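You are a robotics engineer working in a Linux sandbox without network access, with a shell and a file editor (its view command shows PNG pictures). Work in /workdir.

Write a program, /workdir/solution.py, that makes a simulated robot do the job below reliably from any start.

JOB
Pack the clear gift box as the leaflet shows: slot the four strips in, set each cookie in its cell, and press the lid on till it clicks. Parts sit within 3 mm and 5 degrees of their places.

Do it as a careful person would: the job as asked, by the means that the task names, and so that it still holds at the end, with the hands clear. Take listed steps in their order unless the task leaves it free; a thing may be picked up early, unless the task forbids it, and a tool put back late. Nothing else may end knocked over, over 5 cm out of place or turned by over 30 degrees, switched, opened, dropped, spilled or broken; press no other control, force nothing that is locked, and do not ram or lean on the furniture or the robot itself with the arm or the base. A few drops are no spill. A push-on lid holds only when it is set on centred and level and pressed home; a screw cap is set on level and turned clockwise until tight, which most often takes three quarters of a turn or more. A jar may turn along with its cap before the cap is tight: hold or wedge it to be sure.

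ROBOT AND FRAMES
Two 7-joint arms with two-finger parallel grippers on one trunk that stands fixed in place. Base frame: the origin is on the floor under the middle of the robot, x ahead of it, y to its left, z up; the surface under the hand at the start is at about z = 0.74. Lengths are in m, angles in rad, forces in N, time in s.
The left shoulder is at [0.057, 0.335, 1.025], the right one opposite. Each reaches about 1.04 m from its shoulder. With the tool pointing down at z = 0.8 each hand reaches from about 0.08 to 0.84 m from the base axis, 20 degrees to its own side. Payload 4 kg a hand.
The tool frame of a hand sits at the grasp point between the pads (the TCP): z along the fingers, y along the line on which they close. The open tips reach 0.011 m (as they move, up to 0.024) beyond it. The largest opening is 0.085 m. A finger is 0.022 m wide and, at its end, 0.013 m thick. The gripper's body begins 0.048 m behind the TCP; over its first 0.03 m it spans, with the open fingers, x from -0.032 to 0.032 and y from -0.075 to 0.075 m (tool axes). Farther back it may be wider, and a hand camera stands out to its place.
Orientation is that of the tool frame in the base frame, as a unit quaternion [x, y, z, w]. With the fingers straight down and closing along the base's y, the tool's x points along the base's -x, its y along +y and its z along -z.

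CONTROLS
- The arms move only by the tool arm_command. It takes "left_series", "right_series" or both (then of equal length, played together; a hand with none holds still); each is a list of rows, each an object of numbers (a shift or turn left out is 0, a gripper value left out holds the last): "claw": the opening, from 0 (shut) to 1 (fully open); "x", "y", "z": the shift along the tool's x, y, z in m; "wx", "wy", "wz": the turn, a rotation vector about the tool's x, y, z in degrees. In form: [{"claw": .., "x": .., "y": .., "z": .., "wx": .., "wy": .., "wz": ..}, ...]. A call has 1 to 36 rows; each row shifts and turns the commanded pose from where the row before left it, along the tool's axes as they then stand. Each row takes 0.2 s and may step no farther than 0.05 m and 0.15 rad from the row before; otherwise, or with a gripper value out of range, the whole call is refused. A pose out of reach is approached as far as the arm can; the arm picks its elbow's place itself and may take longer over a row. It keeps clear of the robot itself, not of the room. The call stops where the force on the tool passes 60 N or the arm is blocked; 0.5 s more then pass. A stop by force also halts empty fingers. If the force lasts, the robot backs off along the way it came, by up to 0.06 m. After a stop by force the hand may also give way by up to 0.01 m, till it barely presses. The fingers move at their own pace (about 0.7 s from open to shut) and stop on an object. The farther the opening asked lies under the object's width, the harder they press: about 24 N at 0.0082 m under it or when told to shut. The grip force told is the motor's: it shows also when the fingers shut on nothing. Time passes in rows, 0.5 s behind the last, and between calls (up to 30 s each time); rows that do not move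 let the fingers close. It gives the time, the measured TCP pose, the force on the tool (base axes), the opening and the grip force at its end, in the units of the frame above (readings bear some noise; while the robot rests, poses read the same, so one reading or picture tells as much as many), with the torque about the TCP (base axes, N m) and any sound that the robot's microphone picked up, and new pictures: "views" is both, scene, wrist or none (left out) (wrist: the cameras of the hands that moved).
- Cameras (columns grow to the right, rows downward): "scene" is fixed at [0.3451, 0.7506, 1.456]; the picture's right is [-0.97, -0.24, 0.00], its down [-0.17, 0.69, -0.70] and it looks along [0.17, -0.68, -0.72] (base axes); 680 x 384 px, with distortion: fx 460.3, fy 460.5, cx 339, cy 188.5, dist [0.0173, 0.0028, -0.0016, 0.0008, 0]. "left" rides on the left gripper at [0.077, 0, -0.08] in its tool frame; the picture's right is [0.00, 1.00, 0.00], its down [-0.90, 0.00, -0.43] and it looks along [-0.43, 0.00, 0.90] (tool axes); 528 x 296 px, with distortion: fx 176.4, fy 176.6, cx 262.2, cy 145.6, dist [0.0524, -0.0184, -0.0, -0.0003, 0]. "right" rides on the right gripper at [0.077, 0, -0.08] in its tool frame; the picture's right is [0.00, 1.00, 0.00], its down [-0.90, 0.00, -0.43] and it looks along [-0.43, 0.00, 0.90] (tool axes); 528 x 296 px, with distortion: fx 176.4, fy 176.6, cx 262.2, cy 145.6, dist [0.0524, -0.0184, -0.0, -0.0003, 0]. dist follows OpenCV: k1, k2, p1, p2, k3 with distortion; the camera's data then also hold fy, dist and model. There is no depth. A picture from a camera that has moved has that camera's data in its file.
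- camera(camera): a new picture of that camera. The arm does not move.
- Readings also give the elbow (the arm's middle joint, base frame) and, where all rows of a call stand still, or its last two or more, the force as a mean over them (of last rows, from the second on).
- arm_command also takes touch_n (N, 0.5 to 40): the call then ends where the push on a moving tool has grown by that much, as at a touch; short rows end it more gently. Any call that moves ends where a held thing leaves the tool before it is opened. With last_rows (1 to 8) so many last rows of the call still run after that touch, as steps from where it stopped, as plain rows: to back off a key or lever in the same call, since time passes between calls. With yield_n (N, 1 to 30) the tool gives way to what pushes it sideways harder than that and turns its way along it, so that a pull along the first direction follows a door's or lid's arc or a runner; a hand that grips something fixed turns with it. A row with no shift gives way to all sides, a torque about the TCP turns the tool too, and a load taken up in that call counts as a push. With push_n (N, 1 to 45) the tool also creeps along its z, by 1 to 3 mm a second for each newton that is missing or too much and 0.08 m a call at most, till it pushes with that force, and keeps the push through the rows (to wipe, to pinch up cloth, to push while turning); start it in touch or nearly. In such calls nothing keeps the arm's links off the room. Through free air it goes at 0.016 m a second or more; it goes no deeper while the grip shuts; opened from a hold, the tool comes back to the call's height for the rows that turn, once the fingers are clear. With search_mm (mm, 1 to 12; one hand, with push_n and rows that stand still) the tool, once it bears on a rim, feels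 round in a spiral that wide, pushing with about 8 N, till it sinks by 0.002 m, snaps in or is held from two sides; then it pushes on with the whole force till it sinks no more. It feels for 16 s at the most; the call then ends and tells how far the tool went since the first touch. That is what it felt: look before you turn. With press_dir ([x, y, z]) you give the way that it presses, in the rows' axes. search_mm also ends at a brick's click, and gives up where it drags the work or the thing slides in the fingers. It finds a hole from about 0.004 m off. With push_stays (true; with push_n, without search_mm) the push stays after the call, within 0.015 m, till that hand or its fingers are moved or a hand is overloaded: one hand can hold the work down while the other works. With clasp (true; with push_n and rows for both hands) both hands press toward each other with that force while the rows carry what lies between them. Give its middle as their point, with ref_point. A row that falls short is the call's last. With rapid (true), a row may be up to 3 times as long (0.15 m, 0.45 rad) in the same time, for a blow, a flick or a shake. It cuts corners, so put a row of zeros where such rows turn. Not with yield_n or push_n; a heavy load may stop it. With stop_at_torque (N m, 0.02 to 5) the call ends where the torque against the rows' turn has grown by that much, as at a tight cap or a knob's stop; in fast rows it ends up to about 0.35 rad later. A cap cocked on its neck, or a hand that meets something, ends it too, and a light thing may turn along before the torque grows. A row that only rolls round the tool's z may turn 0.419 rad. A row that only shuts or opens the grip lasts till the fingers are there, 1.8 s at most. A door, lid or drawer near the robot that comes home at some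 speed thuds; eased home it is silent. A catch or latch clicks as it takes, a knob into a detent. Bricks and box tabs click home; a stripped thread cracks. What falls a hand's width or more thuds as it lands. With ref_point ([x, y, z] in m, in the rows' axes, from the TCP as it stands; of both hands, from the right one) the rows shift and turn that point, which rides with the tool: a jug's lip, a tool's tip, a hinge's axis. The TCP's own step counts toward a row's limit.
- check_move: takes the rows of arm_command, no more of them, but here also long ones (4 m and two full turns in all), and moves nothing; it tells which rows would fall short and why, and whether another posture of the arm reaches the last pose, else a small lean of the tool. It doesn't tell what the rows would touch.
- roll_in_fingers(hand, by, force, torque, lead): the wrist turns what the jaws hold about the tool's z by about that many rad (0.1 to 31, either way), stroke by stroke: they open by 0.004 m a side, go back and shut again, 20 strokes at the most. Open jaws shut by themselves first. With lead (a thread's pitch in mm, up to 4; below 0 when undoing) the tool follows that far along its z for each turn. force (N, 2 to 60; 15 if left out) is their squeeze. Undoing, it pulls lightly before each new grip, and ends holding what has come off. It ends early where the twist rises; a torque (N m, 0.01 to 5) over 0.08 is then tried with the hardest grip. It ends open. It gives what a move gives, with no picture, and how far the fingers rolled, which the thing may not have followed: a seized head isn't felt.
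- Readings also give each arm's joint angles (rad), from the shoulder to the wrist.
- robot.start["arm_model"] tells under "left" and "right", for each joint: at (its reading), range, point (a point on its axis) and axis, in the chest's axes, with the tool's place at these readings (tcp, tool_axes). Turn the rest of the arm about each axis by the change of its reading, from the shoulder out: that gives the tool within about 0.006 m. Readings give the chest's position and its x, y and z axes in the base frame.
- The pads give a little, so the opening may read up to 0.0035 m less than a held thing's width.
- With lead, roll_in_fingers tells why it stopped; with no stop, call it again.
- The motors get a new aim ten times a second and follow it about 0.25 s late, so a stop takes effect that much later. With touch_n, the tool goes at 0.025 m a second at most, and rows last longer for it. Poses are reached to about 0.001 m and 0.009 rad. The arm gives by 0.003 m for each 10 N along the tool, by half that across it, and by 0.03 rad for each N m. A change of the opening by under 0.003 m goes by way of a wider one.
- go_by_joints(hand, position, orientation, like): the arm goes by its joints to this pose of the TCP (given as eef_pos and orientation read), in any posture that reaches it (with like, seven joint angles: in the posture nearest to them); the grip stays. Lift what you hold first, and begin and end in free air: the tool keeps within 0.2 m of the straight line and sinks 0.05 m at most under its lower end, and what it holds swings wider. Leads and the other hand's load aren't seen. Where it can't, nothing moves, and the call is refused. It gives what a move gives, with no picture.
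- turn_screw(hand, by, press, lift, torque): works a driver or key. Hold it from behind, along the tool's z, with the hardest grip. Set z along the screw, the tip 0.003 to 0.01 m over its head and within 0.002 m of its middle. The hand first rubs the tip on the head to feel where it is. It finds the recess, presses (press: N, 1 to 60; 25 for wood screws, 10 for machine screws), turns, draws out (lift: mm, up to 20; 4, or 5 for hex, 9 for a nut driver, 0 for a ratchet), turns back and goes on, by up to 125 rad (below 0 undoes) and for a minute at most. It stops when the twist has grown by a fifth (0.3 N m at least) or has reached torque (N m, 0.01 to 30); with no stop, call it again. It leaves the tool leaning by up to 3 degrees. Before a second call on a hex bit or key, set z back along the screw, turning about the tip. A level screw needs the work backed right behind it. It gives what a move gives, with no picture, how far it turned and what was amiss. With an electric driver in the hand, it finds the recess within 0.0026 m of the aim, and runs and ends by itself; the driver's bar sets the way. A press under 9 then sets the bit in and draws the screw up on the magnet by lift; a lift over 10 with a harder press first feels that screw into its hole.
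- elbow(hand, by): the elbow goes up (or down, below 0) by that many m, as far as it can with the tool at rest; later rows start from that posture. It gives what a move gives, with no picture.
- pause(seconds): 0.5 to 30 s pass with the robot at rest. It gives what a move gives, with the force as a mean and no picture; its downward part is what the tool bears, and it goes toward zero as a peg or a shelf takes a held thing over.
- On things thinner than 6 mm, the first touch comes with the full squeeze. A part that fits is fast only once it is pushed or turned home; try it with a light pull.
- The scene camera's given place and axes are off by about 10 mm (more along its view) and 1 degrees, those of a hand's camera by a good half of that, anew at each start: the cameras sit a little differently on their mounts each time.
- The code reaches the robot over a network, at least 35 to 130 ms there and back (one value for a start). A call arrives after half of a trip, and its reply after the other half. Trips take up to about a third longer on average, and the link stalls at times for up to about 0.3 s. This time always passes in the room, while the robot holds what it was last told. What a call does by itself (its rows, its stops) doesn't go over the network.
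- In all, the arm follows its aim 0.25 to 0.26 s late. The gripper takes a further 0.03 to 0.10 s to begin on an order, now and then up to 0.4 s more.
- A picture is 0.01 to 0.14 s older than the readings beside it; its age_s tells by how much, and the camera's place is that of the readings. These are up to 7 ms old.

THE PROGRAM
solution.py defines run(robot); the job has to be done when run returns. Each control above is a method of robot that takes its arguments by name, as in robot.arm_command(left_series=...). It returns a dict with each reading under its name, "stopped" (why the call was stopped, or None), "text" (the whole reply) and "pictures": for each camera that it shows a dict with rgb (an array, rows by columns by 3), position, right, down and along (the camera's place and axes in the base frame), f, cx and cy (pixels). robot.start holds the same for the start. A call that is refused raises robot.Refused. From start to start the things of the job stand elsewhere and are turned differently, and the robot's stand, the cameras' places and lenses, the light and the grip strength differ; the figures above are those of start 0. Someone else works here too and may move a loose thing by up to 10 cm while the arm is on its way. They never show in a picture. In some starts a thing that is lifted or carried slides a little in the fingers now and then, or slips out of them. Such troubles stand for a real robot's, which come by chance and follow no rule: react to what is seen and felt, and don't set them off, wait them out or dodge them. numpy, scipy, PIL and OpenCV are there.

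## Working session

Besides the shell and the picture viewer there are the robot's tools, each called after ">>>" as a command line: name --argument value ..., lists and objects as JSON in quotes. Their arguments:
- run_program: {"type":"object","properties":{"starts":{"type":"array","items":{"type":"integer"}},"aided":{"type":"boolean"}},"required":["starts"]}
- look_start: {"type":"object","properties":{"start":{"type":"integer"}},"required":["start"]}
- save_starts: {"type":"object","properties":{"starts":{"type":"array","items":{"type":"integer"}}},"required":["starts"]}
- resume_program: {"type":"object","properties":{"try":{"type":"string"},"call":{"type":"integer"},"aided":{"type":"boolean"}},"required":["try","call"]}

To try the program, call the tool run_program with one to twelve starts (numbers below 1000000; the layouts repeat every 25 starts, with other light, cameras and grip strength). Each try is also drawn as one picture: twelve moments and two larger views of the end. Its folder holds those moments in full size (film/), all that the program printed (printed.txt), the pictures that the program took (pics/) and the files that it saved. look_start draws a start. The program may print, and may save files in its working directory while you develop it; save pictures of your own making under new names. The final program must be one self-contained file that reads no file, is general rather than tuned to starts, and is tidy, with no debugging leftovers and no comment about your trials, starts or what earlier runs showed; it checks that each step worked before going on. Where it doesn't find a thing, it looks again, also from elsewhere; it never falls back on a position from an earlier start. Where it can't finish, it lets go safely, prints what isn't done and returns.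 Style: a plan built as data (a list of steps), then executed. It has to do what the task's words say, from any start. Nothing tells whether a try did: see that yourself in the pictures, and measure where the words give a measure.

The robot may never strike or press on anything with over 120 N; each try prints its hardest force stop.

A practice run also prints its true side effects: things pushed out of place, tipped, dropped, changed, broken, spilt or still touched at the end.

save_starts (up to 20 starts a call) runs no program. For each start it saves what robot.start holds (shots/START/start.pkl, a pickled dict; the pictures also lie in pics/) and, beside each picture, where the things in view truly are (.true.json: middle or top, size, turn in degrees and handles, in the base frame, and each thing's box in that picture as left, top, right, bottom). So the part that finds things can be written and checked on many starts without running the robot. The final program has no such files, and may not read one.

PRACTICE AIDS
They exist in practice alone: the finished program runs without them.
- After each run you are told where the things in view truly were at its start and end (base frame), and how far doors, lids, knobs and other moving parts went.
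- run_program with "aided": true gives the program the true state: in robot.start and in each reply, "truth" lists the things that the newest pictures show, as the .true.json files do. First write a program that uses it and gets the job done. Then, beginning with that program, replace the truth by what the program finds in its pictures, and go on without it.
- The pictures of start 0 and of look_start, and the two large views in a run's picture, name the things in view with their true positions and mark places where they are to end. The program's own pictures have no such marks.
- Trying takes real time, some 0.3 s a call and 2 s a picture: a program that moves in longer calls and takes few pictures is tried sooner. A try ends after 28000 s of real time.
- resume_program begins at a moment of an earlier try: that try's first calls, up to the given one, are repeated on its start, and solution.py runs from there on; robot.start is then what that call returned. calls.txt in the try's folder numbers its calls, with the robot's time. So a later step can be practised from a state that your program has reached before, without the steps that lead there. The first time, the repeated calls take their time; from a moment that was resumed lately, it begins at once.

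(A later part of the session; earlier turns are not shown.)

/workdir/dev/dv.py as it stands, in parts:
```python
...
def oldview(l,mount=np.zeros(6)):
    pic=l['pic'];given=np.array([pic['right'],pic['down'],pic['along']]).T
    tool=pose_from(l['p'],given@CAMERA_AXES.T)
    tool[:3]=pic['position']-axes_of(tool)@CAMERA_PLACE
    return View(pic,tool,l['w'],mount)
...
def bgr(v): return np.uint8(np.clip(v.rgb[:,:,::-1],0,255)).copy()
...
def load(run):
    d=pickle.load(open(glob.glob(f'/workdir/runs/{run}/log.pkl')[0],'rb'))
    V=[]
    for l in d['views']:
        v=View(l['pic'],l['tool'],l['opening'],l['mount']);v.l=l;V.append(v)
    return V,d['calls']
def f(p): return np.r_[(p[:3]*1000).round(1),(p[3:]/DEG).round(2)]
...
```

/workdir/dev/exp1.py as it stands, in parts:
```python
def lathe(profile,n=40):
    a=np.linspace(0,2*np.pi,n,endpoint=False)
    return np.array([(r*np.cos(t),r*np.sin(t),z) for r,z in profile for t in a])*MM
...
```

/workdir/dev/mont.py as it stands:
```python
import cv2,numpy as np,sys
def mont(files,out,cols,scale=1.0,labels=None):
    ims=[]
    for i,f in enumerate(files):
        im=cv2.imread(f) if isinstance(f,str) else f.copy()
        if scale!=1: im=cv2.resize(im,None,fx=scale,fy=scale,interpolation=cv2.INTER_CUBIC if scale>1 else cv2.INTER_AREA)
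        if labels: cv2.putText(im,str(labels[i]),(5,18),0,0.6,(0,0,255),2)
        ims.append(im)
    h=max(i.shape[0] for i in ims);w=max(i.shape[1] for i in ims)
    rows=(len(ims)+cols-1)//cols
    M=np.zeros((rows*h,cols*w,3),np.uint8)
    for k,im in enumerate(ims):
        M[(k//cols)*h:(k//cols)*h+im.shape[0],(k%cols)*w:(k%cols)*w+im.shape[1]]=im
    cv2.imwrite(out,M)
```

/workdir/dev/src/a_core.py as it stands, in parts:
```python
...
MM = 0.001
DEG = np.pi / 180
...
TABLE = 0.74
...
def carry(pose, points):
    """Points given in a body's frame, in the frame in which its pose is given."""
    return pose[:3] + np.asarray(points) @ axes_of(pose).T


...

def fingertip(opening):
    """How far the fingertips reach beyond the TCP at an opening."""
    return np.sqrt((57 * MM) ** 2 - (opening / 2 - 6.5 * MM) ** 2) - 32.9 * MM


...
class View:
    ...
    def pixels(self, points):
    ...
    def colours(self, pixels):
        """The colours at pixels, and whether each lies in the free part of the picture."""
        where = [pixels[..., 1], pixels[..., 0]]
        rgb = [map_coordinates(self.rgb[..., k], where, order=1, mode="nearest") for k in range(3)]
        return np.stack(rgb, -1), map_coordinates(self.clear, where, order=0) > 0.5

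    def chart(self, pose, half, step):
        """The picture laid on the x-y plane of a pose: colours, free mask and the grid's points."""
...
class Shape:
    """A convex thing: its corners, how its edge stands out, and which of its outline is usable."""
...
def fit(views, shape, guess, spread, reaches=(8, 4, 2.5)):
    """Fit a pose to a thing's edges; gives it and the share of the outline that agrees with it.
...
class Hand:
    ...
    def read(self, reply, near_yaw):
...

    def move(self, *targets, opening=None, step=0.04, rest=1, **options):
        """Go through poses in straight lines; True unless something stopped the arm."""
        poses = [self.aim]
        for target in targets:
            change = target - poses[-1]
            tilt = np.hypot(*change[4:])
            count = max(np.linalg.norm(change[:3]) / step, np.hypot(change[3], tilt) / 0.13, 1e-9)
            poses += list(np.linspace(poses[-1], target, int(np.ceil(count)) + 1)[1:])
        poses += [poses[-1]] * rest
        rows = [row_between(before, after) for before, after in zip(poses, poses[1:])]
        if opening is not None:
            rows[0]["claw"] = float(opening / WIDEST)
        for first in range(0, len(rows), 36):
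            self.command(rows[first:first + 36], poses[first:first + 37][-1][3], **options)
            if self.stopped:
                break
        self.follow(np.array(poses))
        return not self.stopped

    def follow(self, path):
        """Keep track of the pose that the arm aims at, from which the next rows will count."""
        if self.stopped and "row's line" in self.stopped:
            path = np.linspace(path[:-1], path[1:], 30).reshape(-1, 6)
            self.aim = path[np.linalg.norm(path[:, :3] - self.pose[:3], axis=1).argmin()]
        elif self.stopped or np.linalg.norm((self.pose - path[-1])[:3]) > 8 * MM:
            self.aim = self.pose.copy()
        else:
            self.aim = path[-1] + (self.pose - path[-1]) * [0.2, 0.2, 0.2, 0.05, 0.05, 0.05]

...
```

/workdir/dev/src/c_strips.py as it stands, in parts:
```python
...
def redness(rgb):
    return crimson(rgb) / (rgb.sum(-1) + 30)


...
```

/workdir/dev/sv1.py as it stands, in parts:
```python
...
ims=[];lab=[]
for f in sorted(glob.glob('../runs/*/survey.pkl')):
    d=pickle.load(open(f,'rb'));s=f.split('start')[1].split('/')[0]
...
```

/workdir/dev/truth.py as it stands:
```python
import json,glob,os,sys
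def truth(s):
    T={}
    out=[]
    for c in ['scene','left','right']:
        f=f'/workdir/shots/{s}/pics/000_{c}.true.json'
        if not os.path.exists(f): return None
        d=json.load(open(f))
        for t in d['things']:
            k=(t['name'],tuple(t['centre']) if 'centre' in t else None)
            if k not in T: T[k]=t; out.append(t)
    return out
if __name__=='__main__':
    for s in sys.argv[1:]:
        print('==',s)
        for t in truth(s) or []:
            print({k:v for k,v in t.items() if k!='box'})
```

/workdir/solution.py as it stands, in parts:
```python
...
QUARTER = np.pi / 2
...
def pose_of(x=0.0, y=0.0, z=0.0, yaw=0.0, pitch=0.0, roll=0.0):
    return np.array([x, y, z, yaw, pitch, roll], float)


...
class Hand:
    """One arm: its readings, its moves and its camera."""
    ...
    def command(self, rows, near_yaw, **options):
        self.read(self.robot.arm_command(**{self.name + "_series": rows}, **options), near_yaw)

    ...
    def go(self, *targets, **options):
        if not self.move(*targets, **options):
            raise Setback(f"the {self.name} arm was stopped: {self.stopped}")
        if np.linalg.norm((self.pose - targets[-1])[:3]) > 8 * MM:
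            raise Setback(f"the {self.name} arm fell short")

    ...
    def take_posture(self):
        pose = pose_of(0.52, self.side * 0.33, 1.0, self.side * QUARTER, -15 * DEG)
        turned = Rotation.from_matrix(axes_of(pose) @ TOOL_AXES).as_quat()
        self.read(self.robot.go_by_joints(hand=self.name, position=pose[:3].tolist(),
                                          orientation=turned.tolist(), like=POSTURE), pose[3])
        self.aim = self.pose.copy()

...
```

View /workdir/runs/014_start1/film.png

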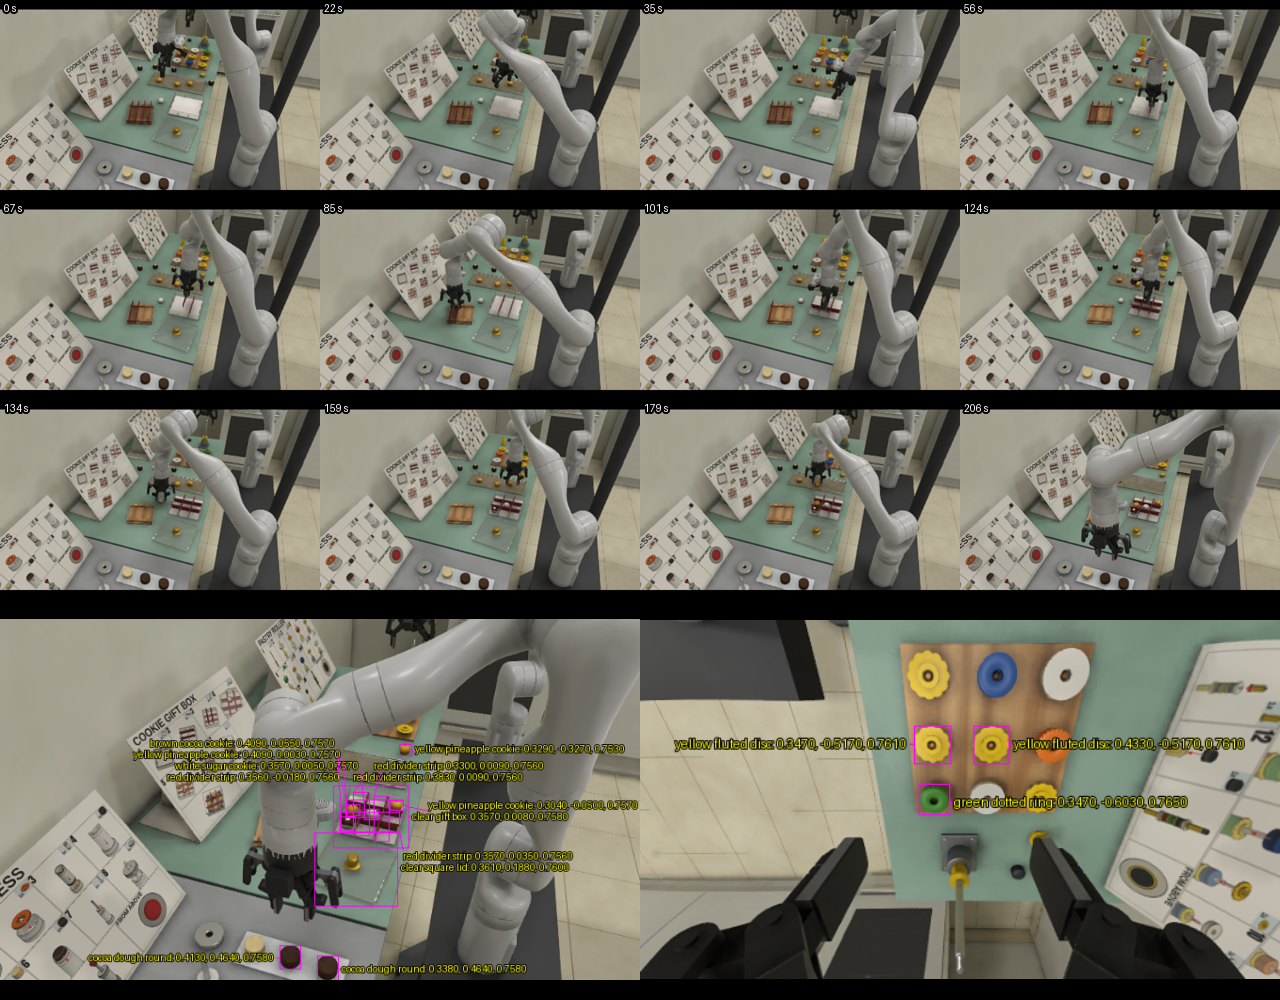

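```bash
cd /workdir/dev; cat > exp2.py <<'E'
import pickle
def run(robot):
    h=Hand(robot,'left');r=Hand(robot,'right');r.take_posture();h.take_posture()
    h.go(pose_of(0.45,0.12,0.9,QUARTER),opening=0.003)
    out={}
    def series(name,tail,n=24,**kw):
        P=[]
        for i in range(n):
            s=1 if i%2==0 else -1
            rows=[dict(y=s*0.04)]*3+tail(s);h.command(rows,QUARTER,**kw)
            P.append(np.r_[h.pose,sum(r.get('y',0) for r in rows),sum(r.get('z',0) for r in rows)])
        out[name]=np.array(P)
    series('none',lambda s:[])
    series('still3',lambda s:[dict(x=0.)]*3)
    series('still10',lambda s:[dict(x=0.)]*10)
    series('3x1',lambda s:[dict(z=s*0.001)]*3)
    series('6x1',lambda s:[dict(z=s*0.001)]*6)
    series('12x1',lambda s:[dict(z=s*0.001)]*12)
    series('6x4',lambda s:[dict(z=s*0.004)]*6)
    series('12x4',lambda s:[dict(z=s*0.004)]*12)
    series('12x.1',lambda s:[dict(z=s*0.0001)]*12)
    pickle.dump(out,open('wander.pkl','wb'))
E
cat src/*.py exp2.py > ../solution.py
```

```text
(no output)
```

>>> run_program --starts '[3]'

```text
start 3: the program ran to its end; ended at 568 s after 219 calls; force stops 0; side effects: none; picture: runs/015_start3/film.png
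truly, at the start (base frame, m): 
truly, at the end (base frame, m):
```

```bash
cd /workdir/dev; python - <<'E'
from dv import *
o=pickle.load(open('../runs/015_start3/wander.pkl','rb'))
for k,P in o.items():
    e=P[:,:6].copy();e[:,0]+=np.cumsum(P[:,6]);e[:,2]+=np.cumsum(P[:,7]);e-=pose_of(0.45,0.12,0.9,QUARTER);e[:,:3]*=1000;e[:,3:]/=DEG
    print(k.ljust(8),'sd',np.sqrt((e[::2].var(0)+e[1::2].var(0))/2).round(2),'mean',e[::2].mean(0).round(2),e[1::2].mean(0).round(2))
E
```

```text
none     sd [0.82 0.9  0.91 0.   0.05 0.1 ] mean [-2.    0.3   1.67 -0.   -0.11 -0.1 ] [-0.98 -0.61  0.55  0.   -0.11  0.26]
still3   sd [1.27 0.76 0.92 0.   0.   0.  ] mean [-0.39  0.61  1.19  0.   -0.08  0.08] [-0.67 -0.28  0.72  0.   -0.08  0.08]
still10  sd [1.28 1.02 0.85 0.   0.   0.  ] mean [-0.35 -0.2   0.88  0.   -0.08  0.08] [-0.44 -0.53  1.25  0.   -0.08  0.08]
3x1      sd [0.56 0.47 0.62 0.   0.03 0.03] mean [-0.45 -0.58  1.18  0.   -0.08  0.08] [-0.31 -0.98  0.68  0.   -0.09  0.07]
6x1      sd [0.4  0.36 0.4  0.   0.04 0.  ] mean [-0.65 -0.61  1.12  0.   -0.08  0.08] [-0.28 -0.94  0.63  0.   -0.11  0.08]
12x1     sd [0.44 0.38 0.42 0.   0.05 0.04] mean [-0.49 -0.47  1.2   0.   -0.08  0.08] [-0.37 -0.81  1.07  0.   -0.13  0.05]
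6x4      sd [0.42 0.57 0.47 0.   0.05 0.05] mean [-0.63 -0.64  0.83  0.   -0.08  0.09] [-0.38 -0.8   1.12  0.   -0.15  0.03]
12x4     sd [0.33 0.44 0.34 0.   0.03 0.03] mean [-0.78 -0.35  0.98  0.   -0.08  0.08] [-0.55 -0.4   0.89 -0.   -0.13 -0.03]
12x.1    sd [0.35 0.29 0.41 0.   0.   0.  ] mean [-0.69 -0.43  0.98  0.   -0.08  0.08] [-0.38 -0.78  0.61  0.   -0.08  0.08]
```

```bash
cd /workdir/dev; python - <<'E'
from dv import *
V,C=load('014_start0');V1,_=load('014_start1')
ims=[]
for v,c in((V[8],[0.68,0.24]),(V[-1],[0.68,0.24]),(V1[12],[0.57,0.11])):
    rgb,free,p=v.chart(pose_of(*c,0.76),0.15,MM)
    ims+=[bgr(v),cv2.resize(np.uint8(np.clip(redness(rgb)*500,0,255)*free)[...,None].repeat(3,2),None,fx=1,fy=1)]
    print(f(v.tool))
mont(ims,'m1.png',2,1.5)
E
```

```text
[593.   221.5  878.4   92.48  -0.17   0.23]
[593.4  220.6  878.8   92.47  -0.18  -0.1 ]
[470.2   90.8  880.9  106.25   0.02   0.18]
```

View /workdir/dev/m1.png

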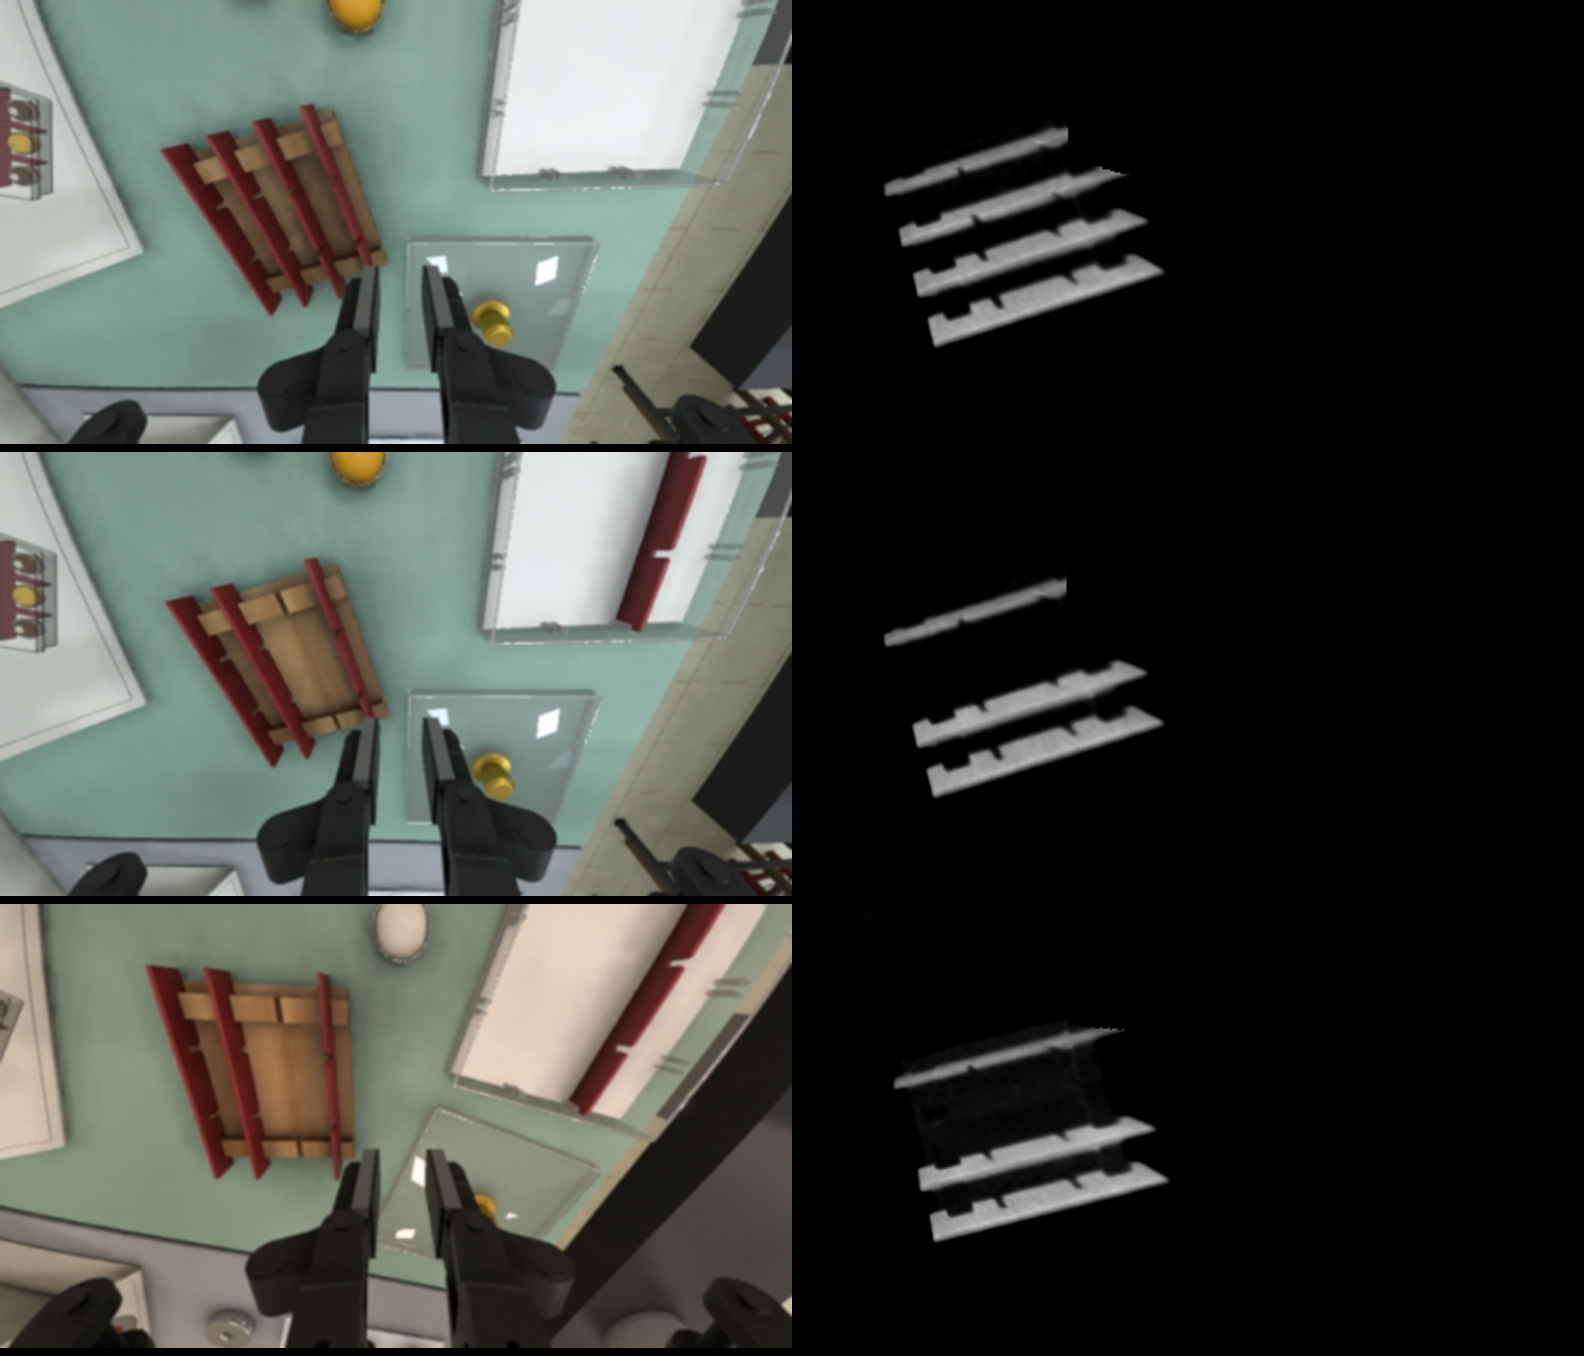

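```bash
cd /workdir/dev; python - <<'E'
from dv import *
m=np.array([-3.2,-1.7,-2.8,-0.3,3.6,-14.9])*1e-3
L=pickle.load(open('../runs/008_start0/left.pkl','rb'))
V=[oldview(l,m) for l in L]
for v in V: print(f(v.tool),v.opening)
mont([np.uint8(l['pic']['rgb'][:,:,::-1]) for l in L],'m1.png',2,1.8)
E
```

```text
[539.6  342.6  852.4   -0.16 -15.23  -0.39] 0.0448
[463.1  342.6  857.6    0.29  24.78  -0.49] 0.0448
[494.7  388.4  852.2   90.16 -15.3    0.25] 0.0448
[479.3  327.2  859.4   45.05  19.67  -0.01] 0.0448
[ 448.9   343.3   852.8  -179.63  -14.69    0.42] 0.0448
```

View /workdir/dev/m1.png

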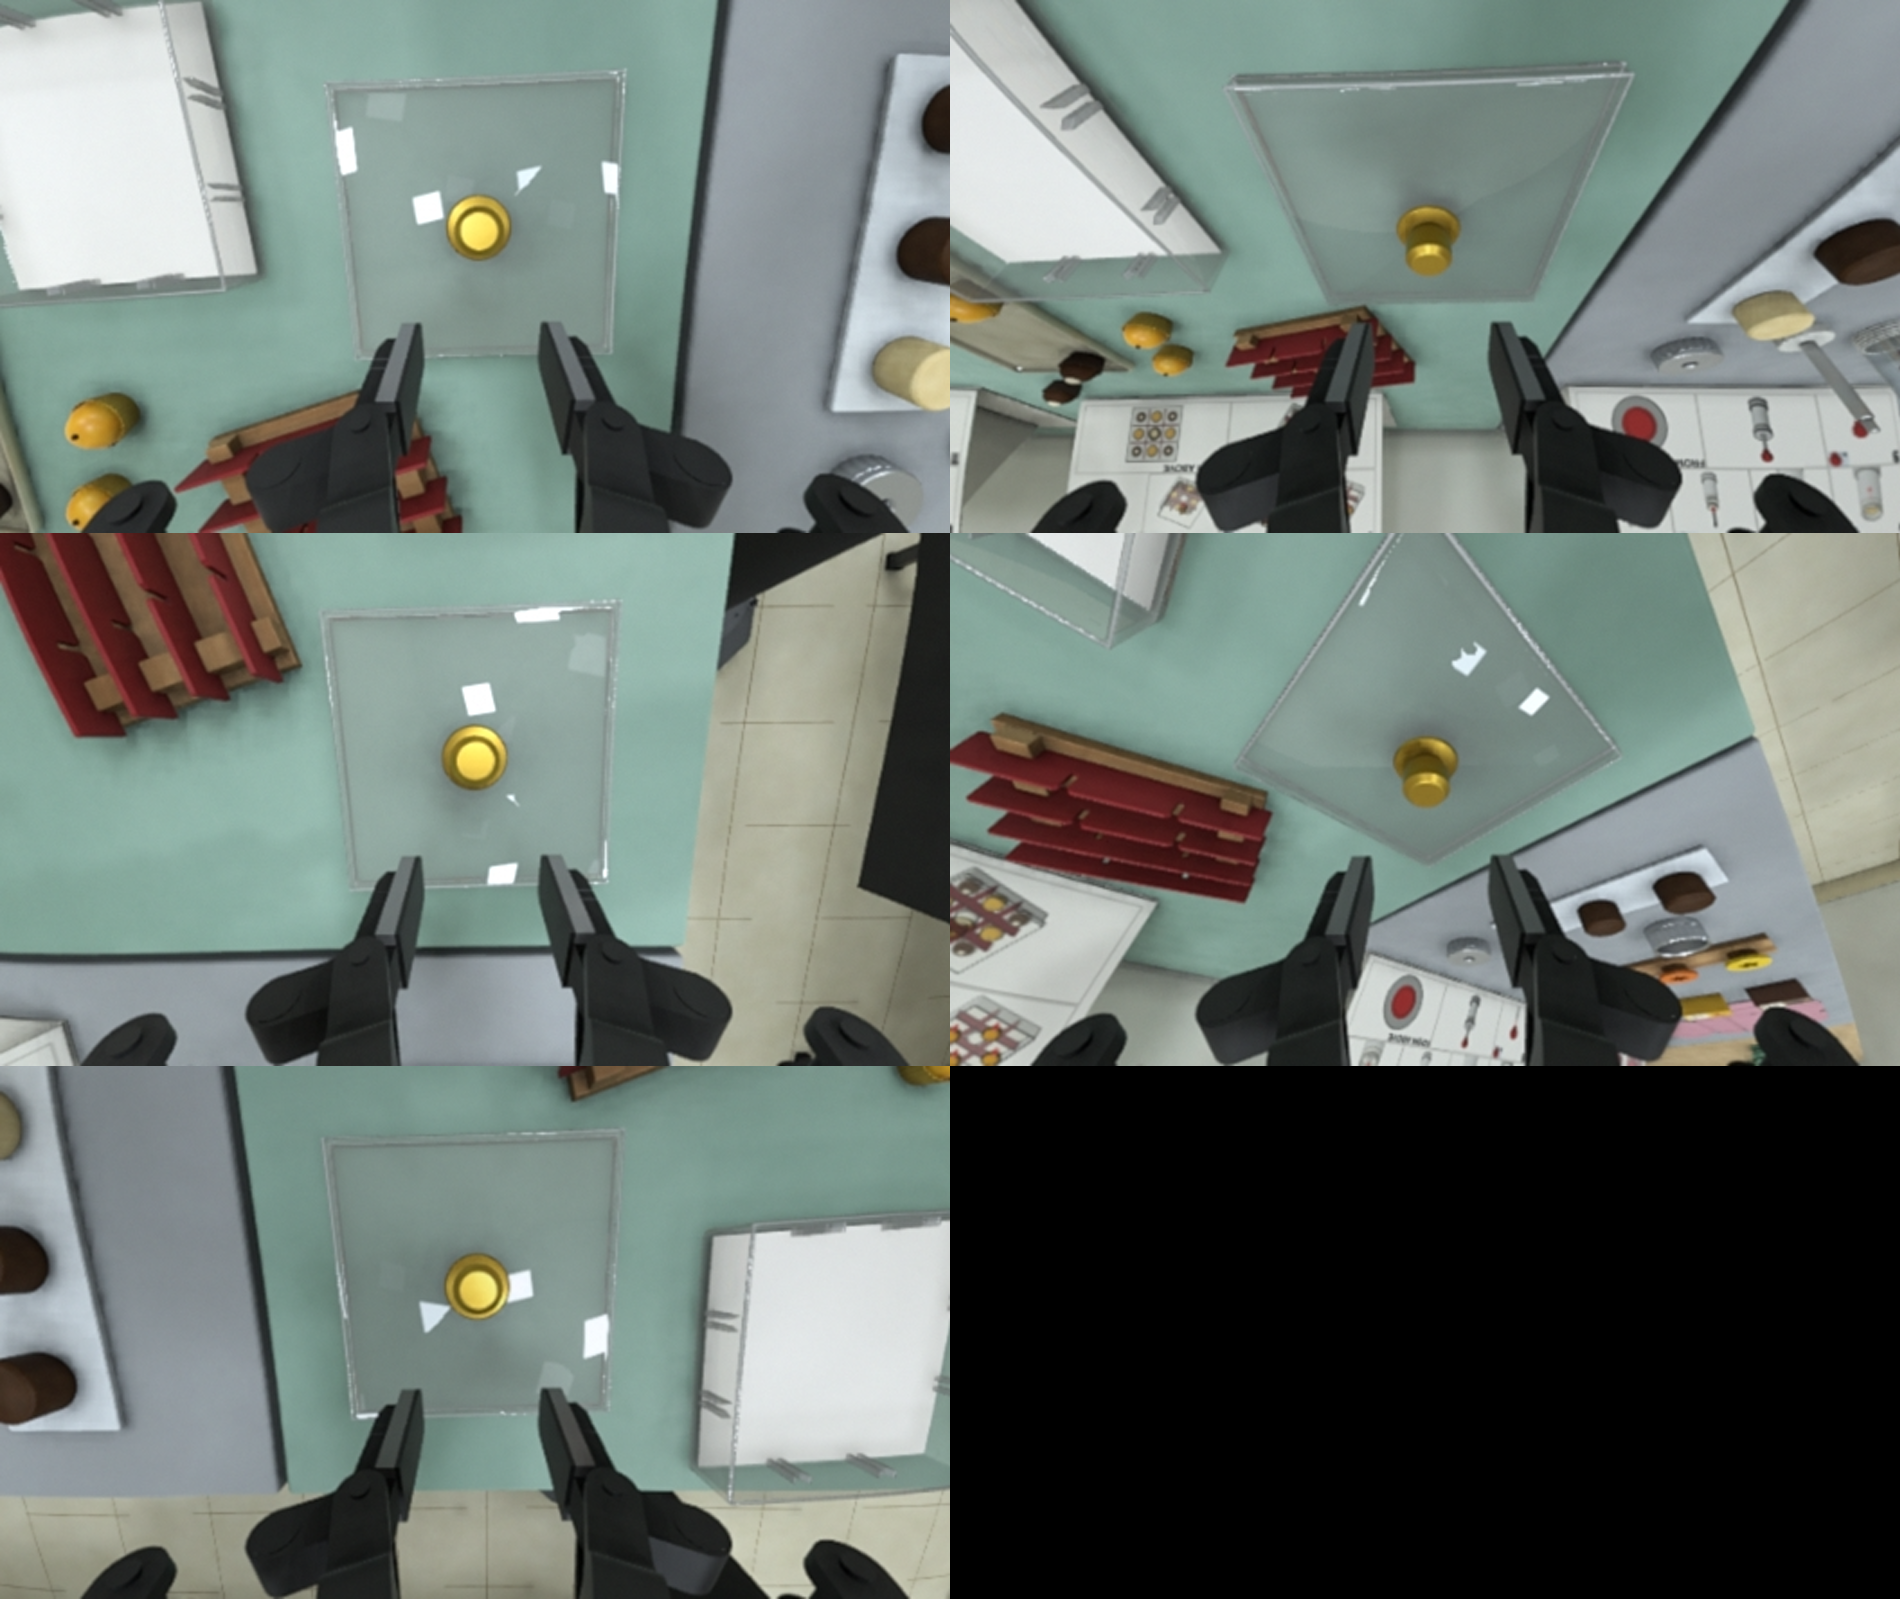

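```bash
cd /workdir/dev/src; python - <<'E'
s=open('a_core.py').read()
old=s[s.index("    def move(self"):s.index("        rows = [row_between")]
new='''    def move(self, *targets, opening=None, step=0.04, **options):
        """Go through poses in straight lines, easing out at the end; True unless the arm was stopped."""
        poses = [self.aim]
        for target in targets:
            change = target - poses[-1]
            tilt = np.hypot(*change[4:])
            count = max(np.linalg.norm(change[:3]) / step, np.hypot(change[3], tilt) / 0.13, 1e-9)
            poses += list(np.linspace(poses[-1], target, int(np.ceil(count)) + 1)[1:])
        last = poses[-1] - poses[-2]
        tail = min(3 * MM / (np.linalg.norm(last[:3]) + 1e-9), 0.5)
        poses[-1:] = np.linspace(poses[-1] - tail * last, poses[-1], 7)
'''
s=s.replace(old,new)
s=s.replace("[0.2, 0.2, 0.2, 0.05, 0.05, 0.05]","[0.25, 0.25, 0.25, 0.05, 0.05, 0.05]")
s=s.replace('''def fingertip(''','''def lathe(*profile):
    """The corners of a round body from its radii and heights in millimetres."""
    turns = np.linspace(0, 2 * np.pi, 36, endpoint=False)
    return np.array([(radius * np.cos(turn), radius * np.sin(turn), z) for radius, z in profile for turn in turns]) * MM


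def fingertip(''')
open('a_core.py','w').write(s)
E
cat > d_cookies.py <<'E'
# ---------------------------------------------------------------- cookies

COOKIE_WIDTH = 35 * MM
COOKIE_HEIGHT = 26 * MM
COOKIE_BODY = lathe((14.3, 0), (17.7, 12.5), (16, 17), (12.5, 21.5), (7.3, 25.3), (3, 26))
TRAY = 4 * MM


def yellow(rgb):
    return (rgb[..., 0] + rgb[..., 1]) / 2 - rgb[..., 2]


def yellowness(rgb):
    return yellow(rgb) / (rgb.sum(-1) + 30)


def yellow_on_other(inside, outside):
    return (yellow(inside) - yellow(outside)) / 7


def dark_on_other(inside, outside):
    return (outside - inside)[..., 1] / 8 * (inside[..., 1] < 0.75 * outside[..., 1])


def any_step(inside, outside):
    return np.linalg.norm(inside - outside, axis=-1) / 12


COOKIES = {"white": Shape(COOKIE_BODY, any_step),
           "yellow": Shape(COOKIE_BODY, yellow_on_other),
           "brown": Shape(COOKIE_BODY, dark_on_other)}


def ring(radius, z, count=24):
    turns = np.linspace(0, 2 * np.pi, count, endpoint=False)
    return np.c_[radius * np.cos(turns), radius * np.sin(turns), np.full(count, z)]


def kind_of(view, pose):
    """Which cookie stands at a pose, by the colour of its dome and the mark on its top."""
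    dome, free = view.colours(view.pixels(carry(pose, ring(11 * MM, 22 * MM))))
    top = view.colours(view.pixels(carry(pose, np.vstack([ring(r * MM, COOKIE_HEIGHT) for r in (0.5, 2, 3.5)]))))[0]
    dome, light = np.median(dome, axis=0), np.median(view.rgb[..., 1])
    if free.mean() < 0.8:
        return None
    if yellowness(dome) > 0.19 and redness(dome) < 0.05:
        return "yellow"
    if dome[1] < 0.5 * light and top[:, 1].max() > 2 * dome[1]:
        return "brown"
    if yellowness(dome) < 0.07 and abs(redness(dome)) < 0.04 and dome[1] > 0.8 * light and top[:, 1].min() > 0.75 * dome[1]:
        return "white"
    return None


def round_things(view, half=0.24):
    """Poses near the point under a camera at which something of a cookie's size stands out."""
    step = 2 * MM
    rgb, free, points = view.chart(pose_of(*view.eye[:2], TABLE + 15 * MM), half, step)
    shade = cv2.GaussianBlur(np.log(rgb + 25), (0, 0), 1)
    steps = []
    for way in ring(1, 0, 16)[:, :2]:
        inner, outer = (np.roll(shade, np.int32(np.round(-way * radius / step)), (0, 1)) for radius in (12 * MM, 24 * MM))
        steps.append(np.linalg.norm(inner - outer, axis=2))
    score = cv2.GaussianBlur(np.sort(steps, axis=0)[1:7].mean(0), (0, 0), 1.5) * free
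    peaks = (score == cv2.dilate(score, np.ones((13, 13)))) & (score > 0.08)
    peaks &= np.linalg.norm(points - view.eye * [1, 1, 0] - [0, 0, TABLE], axis=2) < half - 24 * MM
    return [pose_of(*point[:2], TABLE + TRAY / 2) for point in points[peaks]]


def spot_cookies(view):
    """The cookies in a view: kind, pose and how well the outline agrees."""
    found = []
    for guess in round_things(view):
        kind = kind_of(view, guess)
        if kind:
            pose, agreement = fit([view], COOKIES[kind], guess, [0.004, 0.004, 0, 0, 0, 0], (3.5, 2.5))
            if agreement > 0.5 and kind_of(view, pose) == kind:
                found.append((kind, pose, agreement))
    return found


E
cd ..; cat > t2.py <<'E'
from dv import *
from truth import truth
ims=[];lab=[]
for fn in sorted(glob.glob('../runs/*/survey.pkl')):
    d=pickle.load(open(fn,'rb'));s=int(fn.split('start')[1].split('/')[0])
    T=[t for t in truth(s) or [] if 'cookie' in t['name'] and 'tray' not in t['name']]
    t0=time.time();out=[]
    for l in (d['R'][1],d['R'][0]):
        v=oldview(l);F=spot_cookies(v);im=bgr(v)
        for g in round_things(v): cv2.circle(im,tuple(int(a) for a in v.pixels(g[:3]+[0,0,.013])),2,(255,0,0),-1)
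        for k,p,a in F:
            c=tuple(int(a) for a in v.pixels(p[:3]+[0,0,.013]));cv2.circle(im,c,15,(255,0,255),1);cv2.putText(im,f'{k[0]}{a:.1f}',(c[0]+12,c[1]),0,.45,(0,0,255),1)
        ims.append(im[:250,100:430]);lab.append(s)
    print(s,round(time.time()-t0,1),end='; ')
mont(ims,'m1.png',6,1,lab)
E
python t2.py
```

```text
14 2.6; 23 1.9; 24 1.5; 3 1.1; 5 1.3; 6 1.1; 25 1.5; 26 1.3; 27 1.6; 29 1.3; 32 1.4; 33 1.0; 34 1.6; 35 1.2; 36 1.1; 37 1.6; 
```

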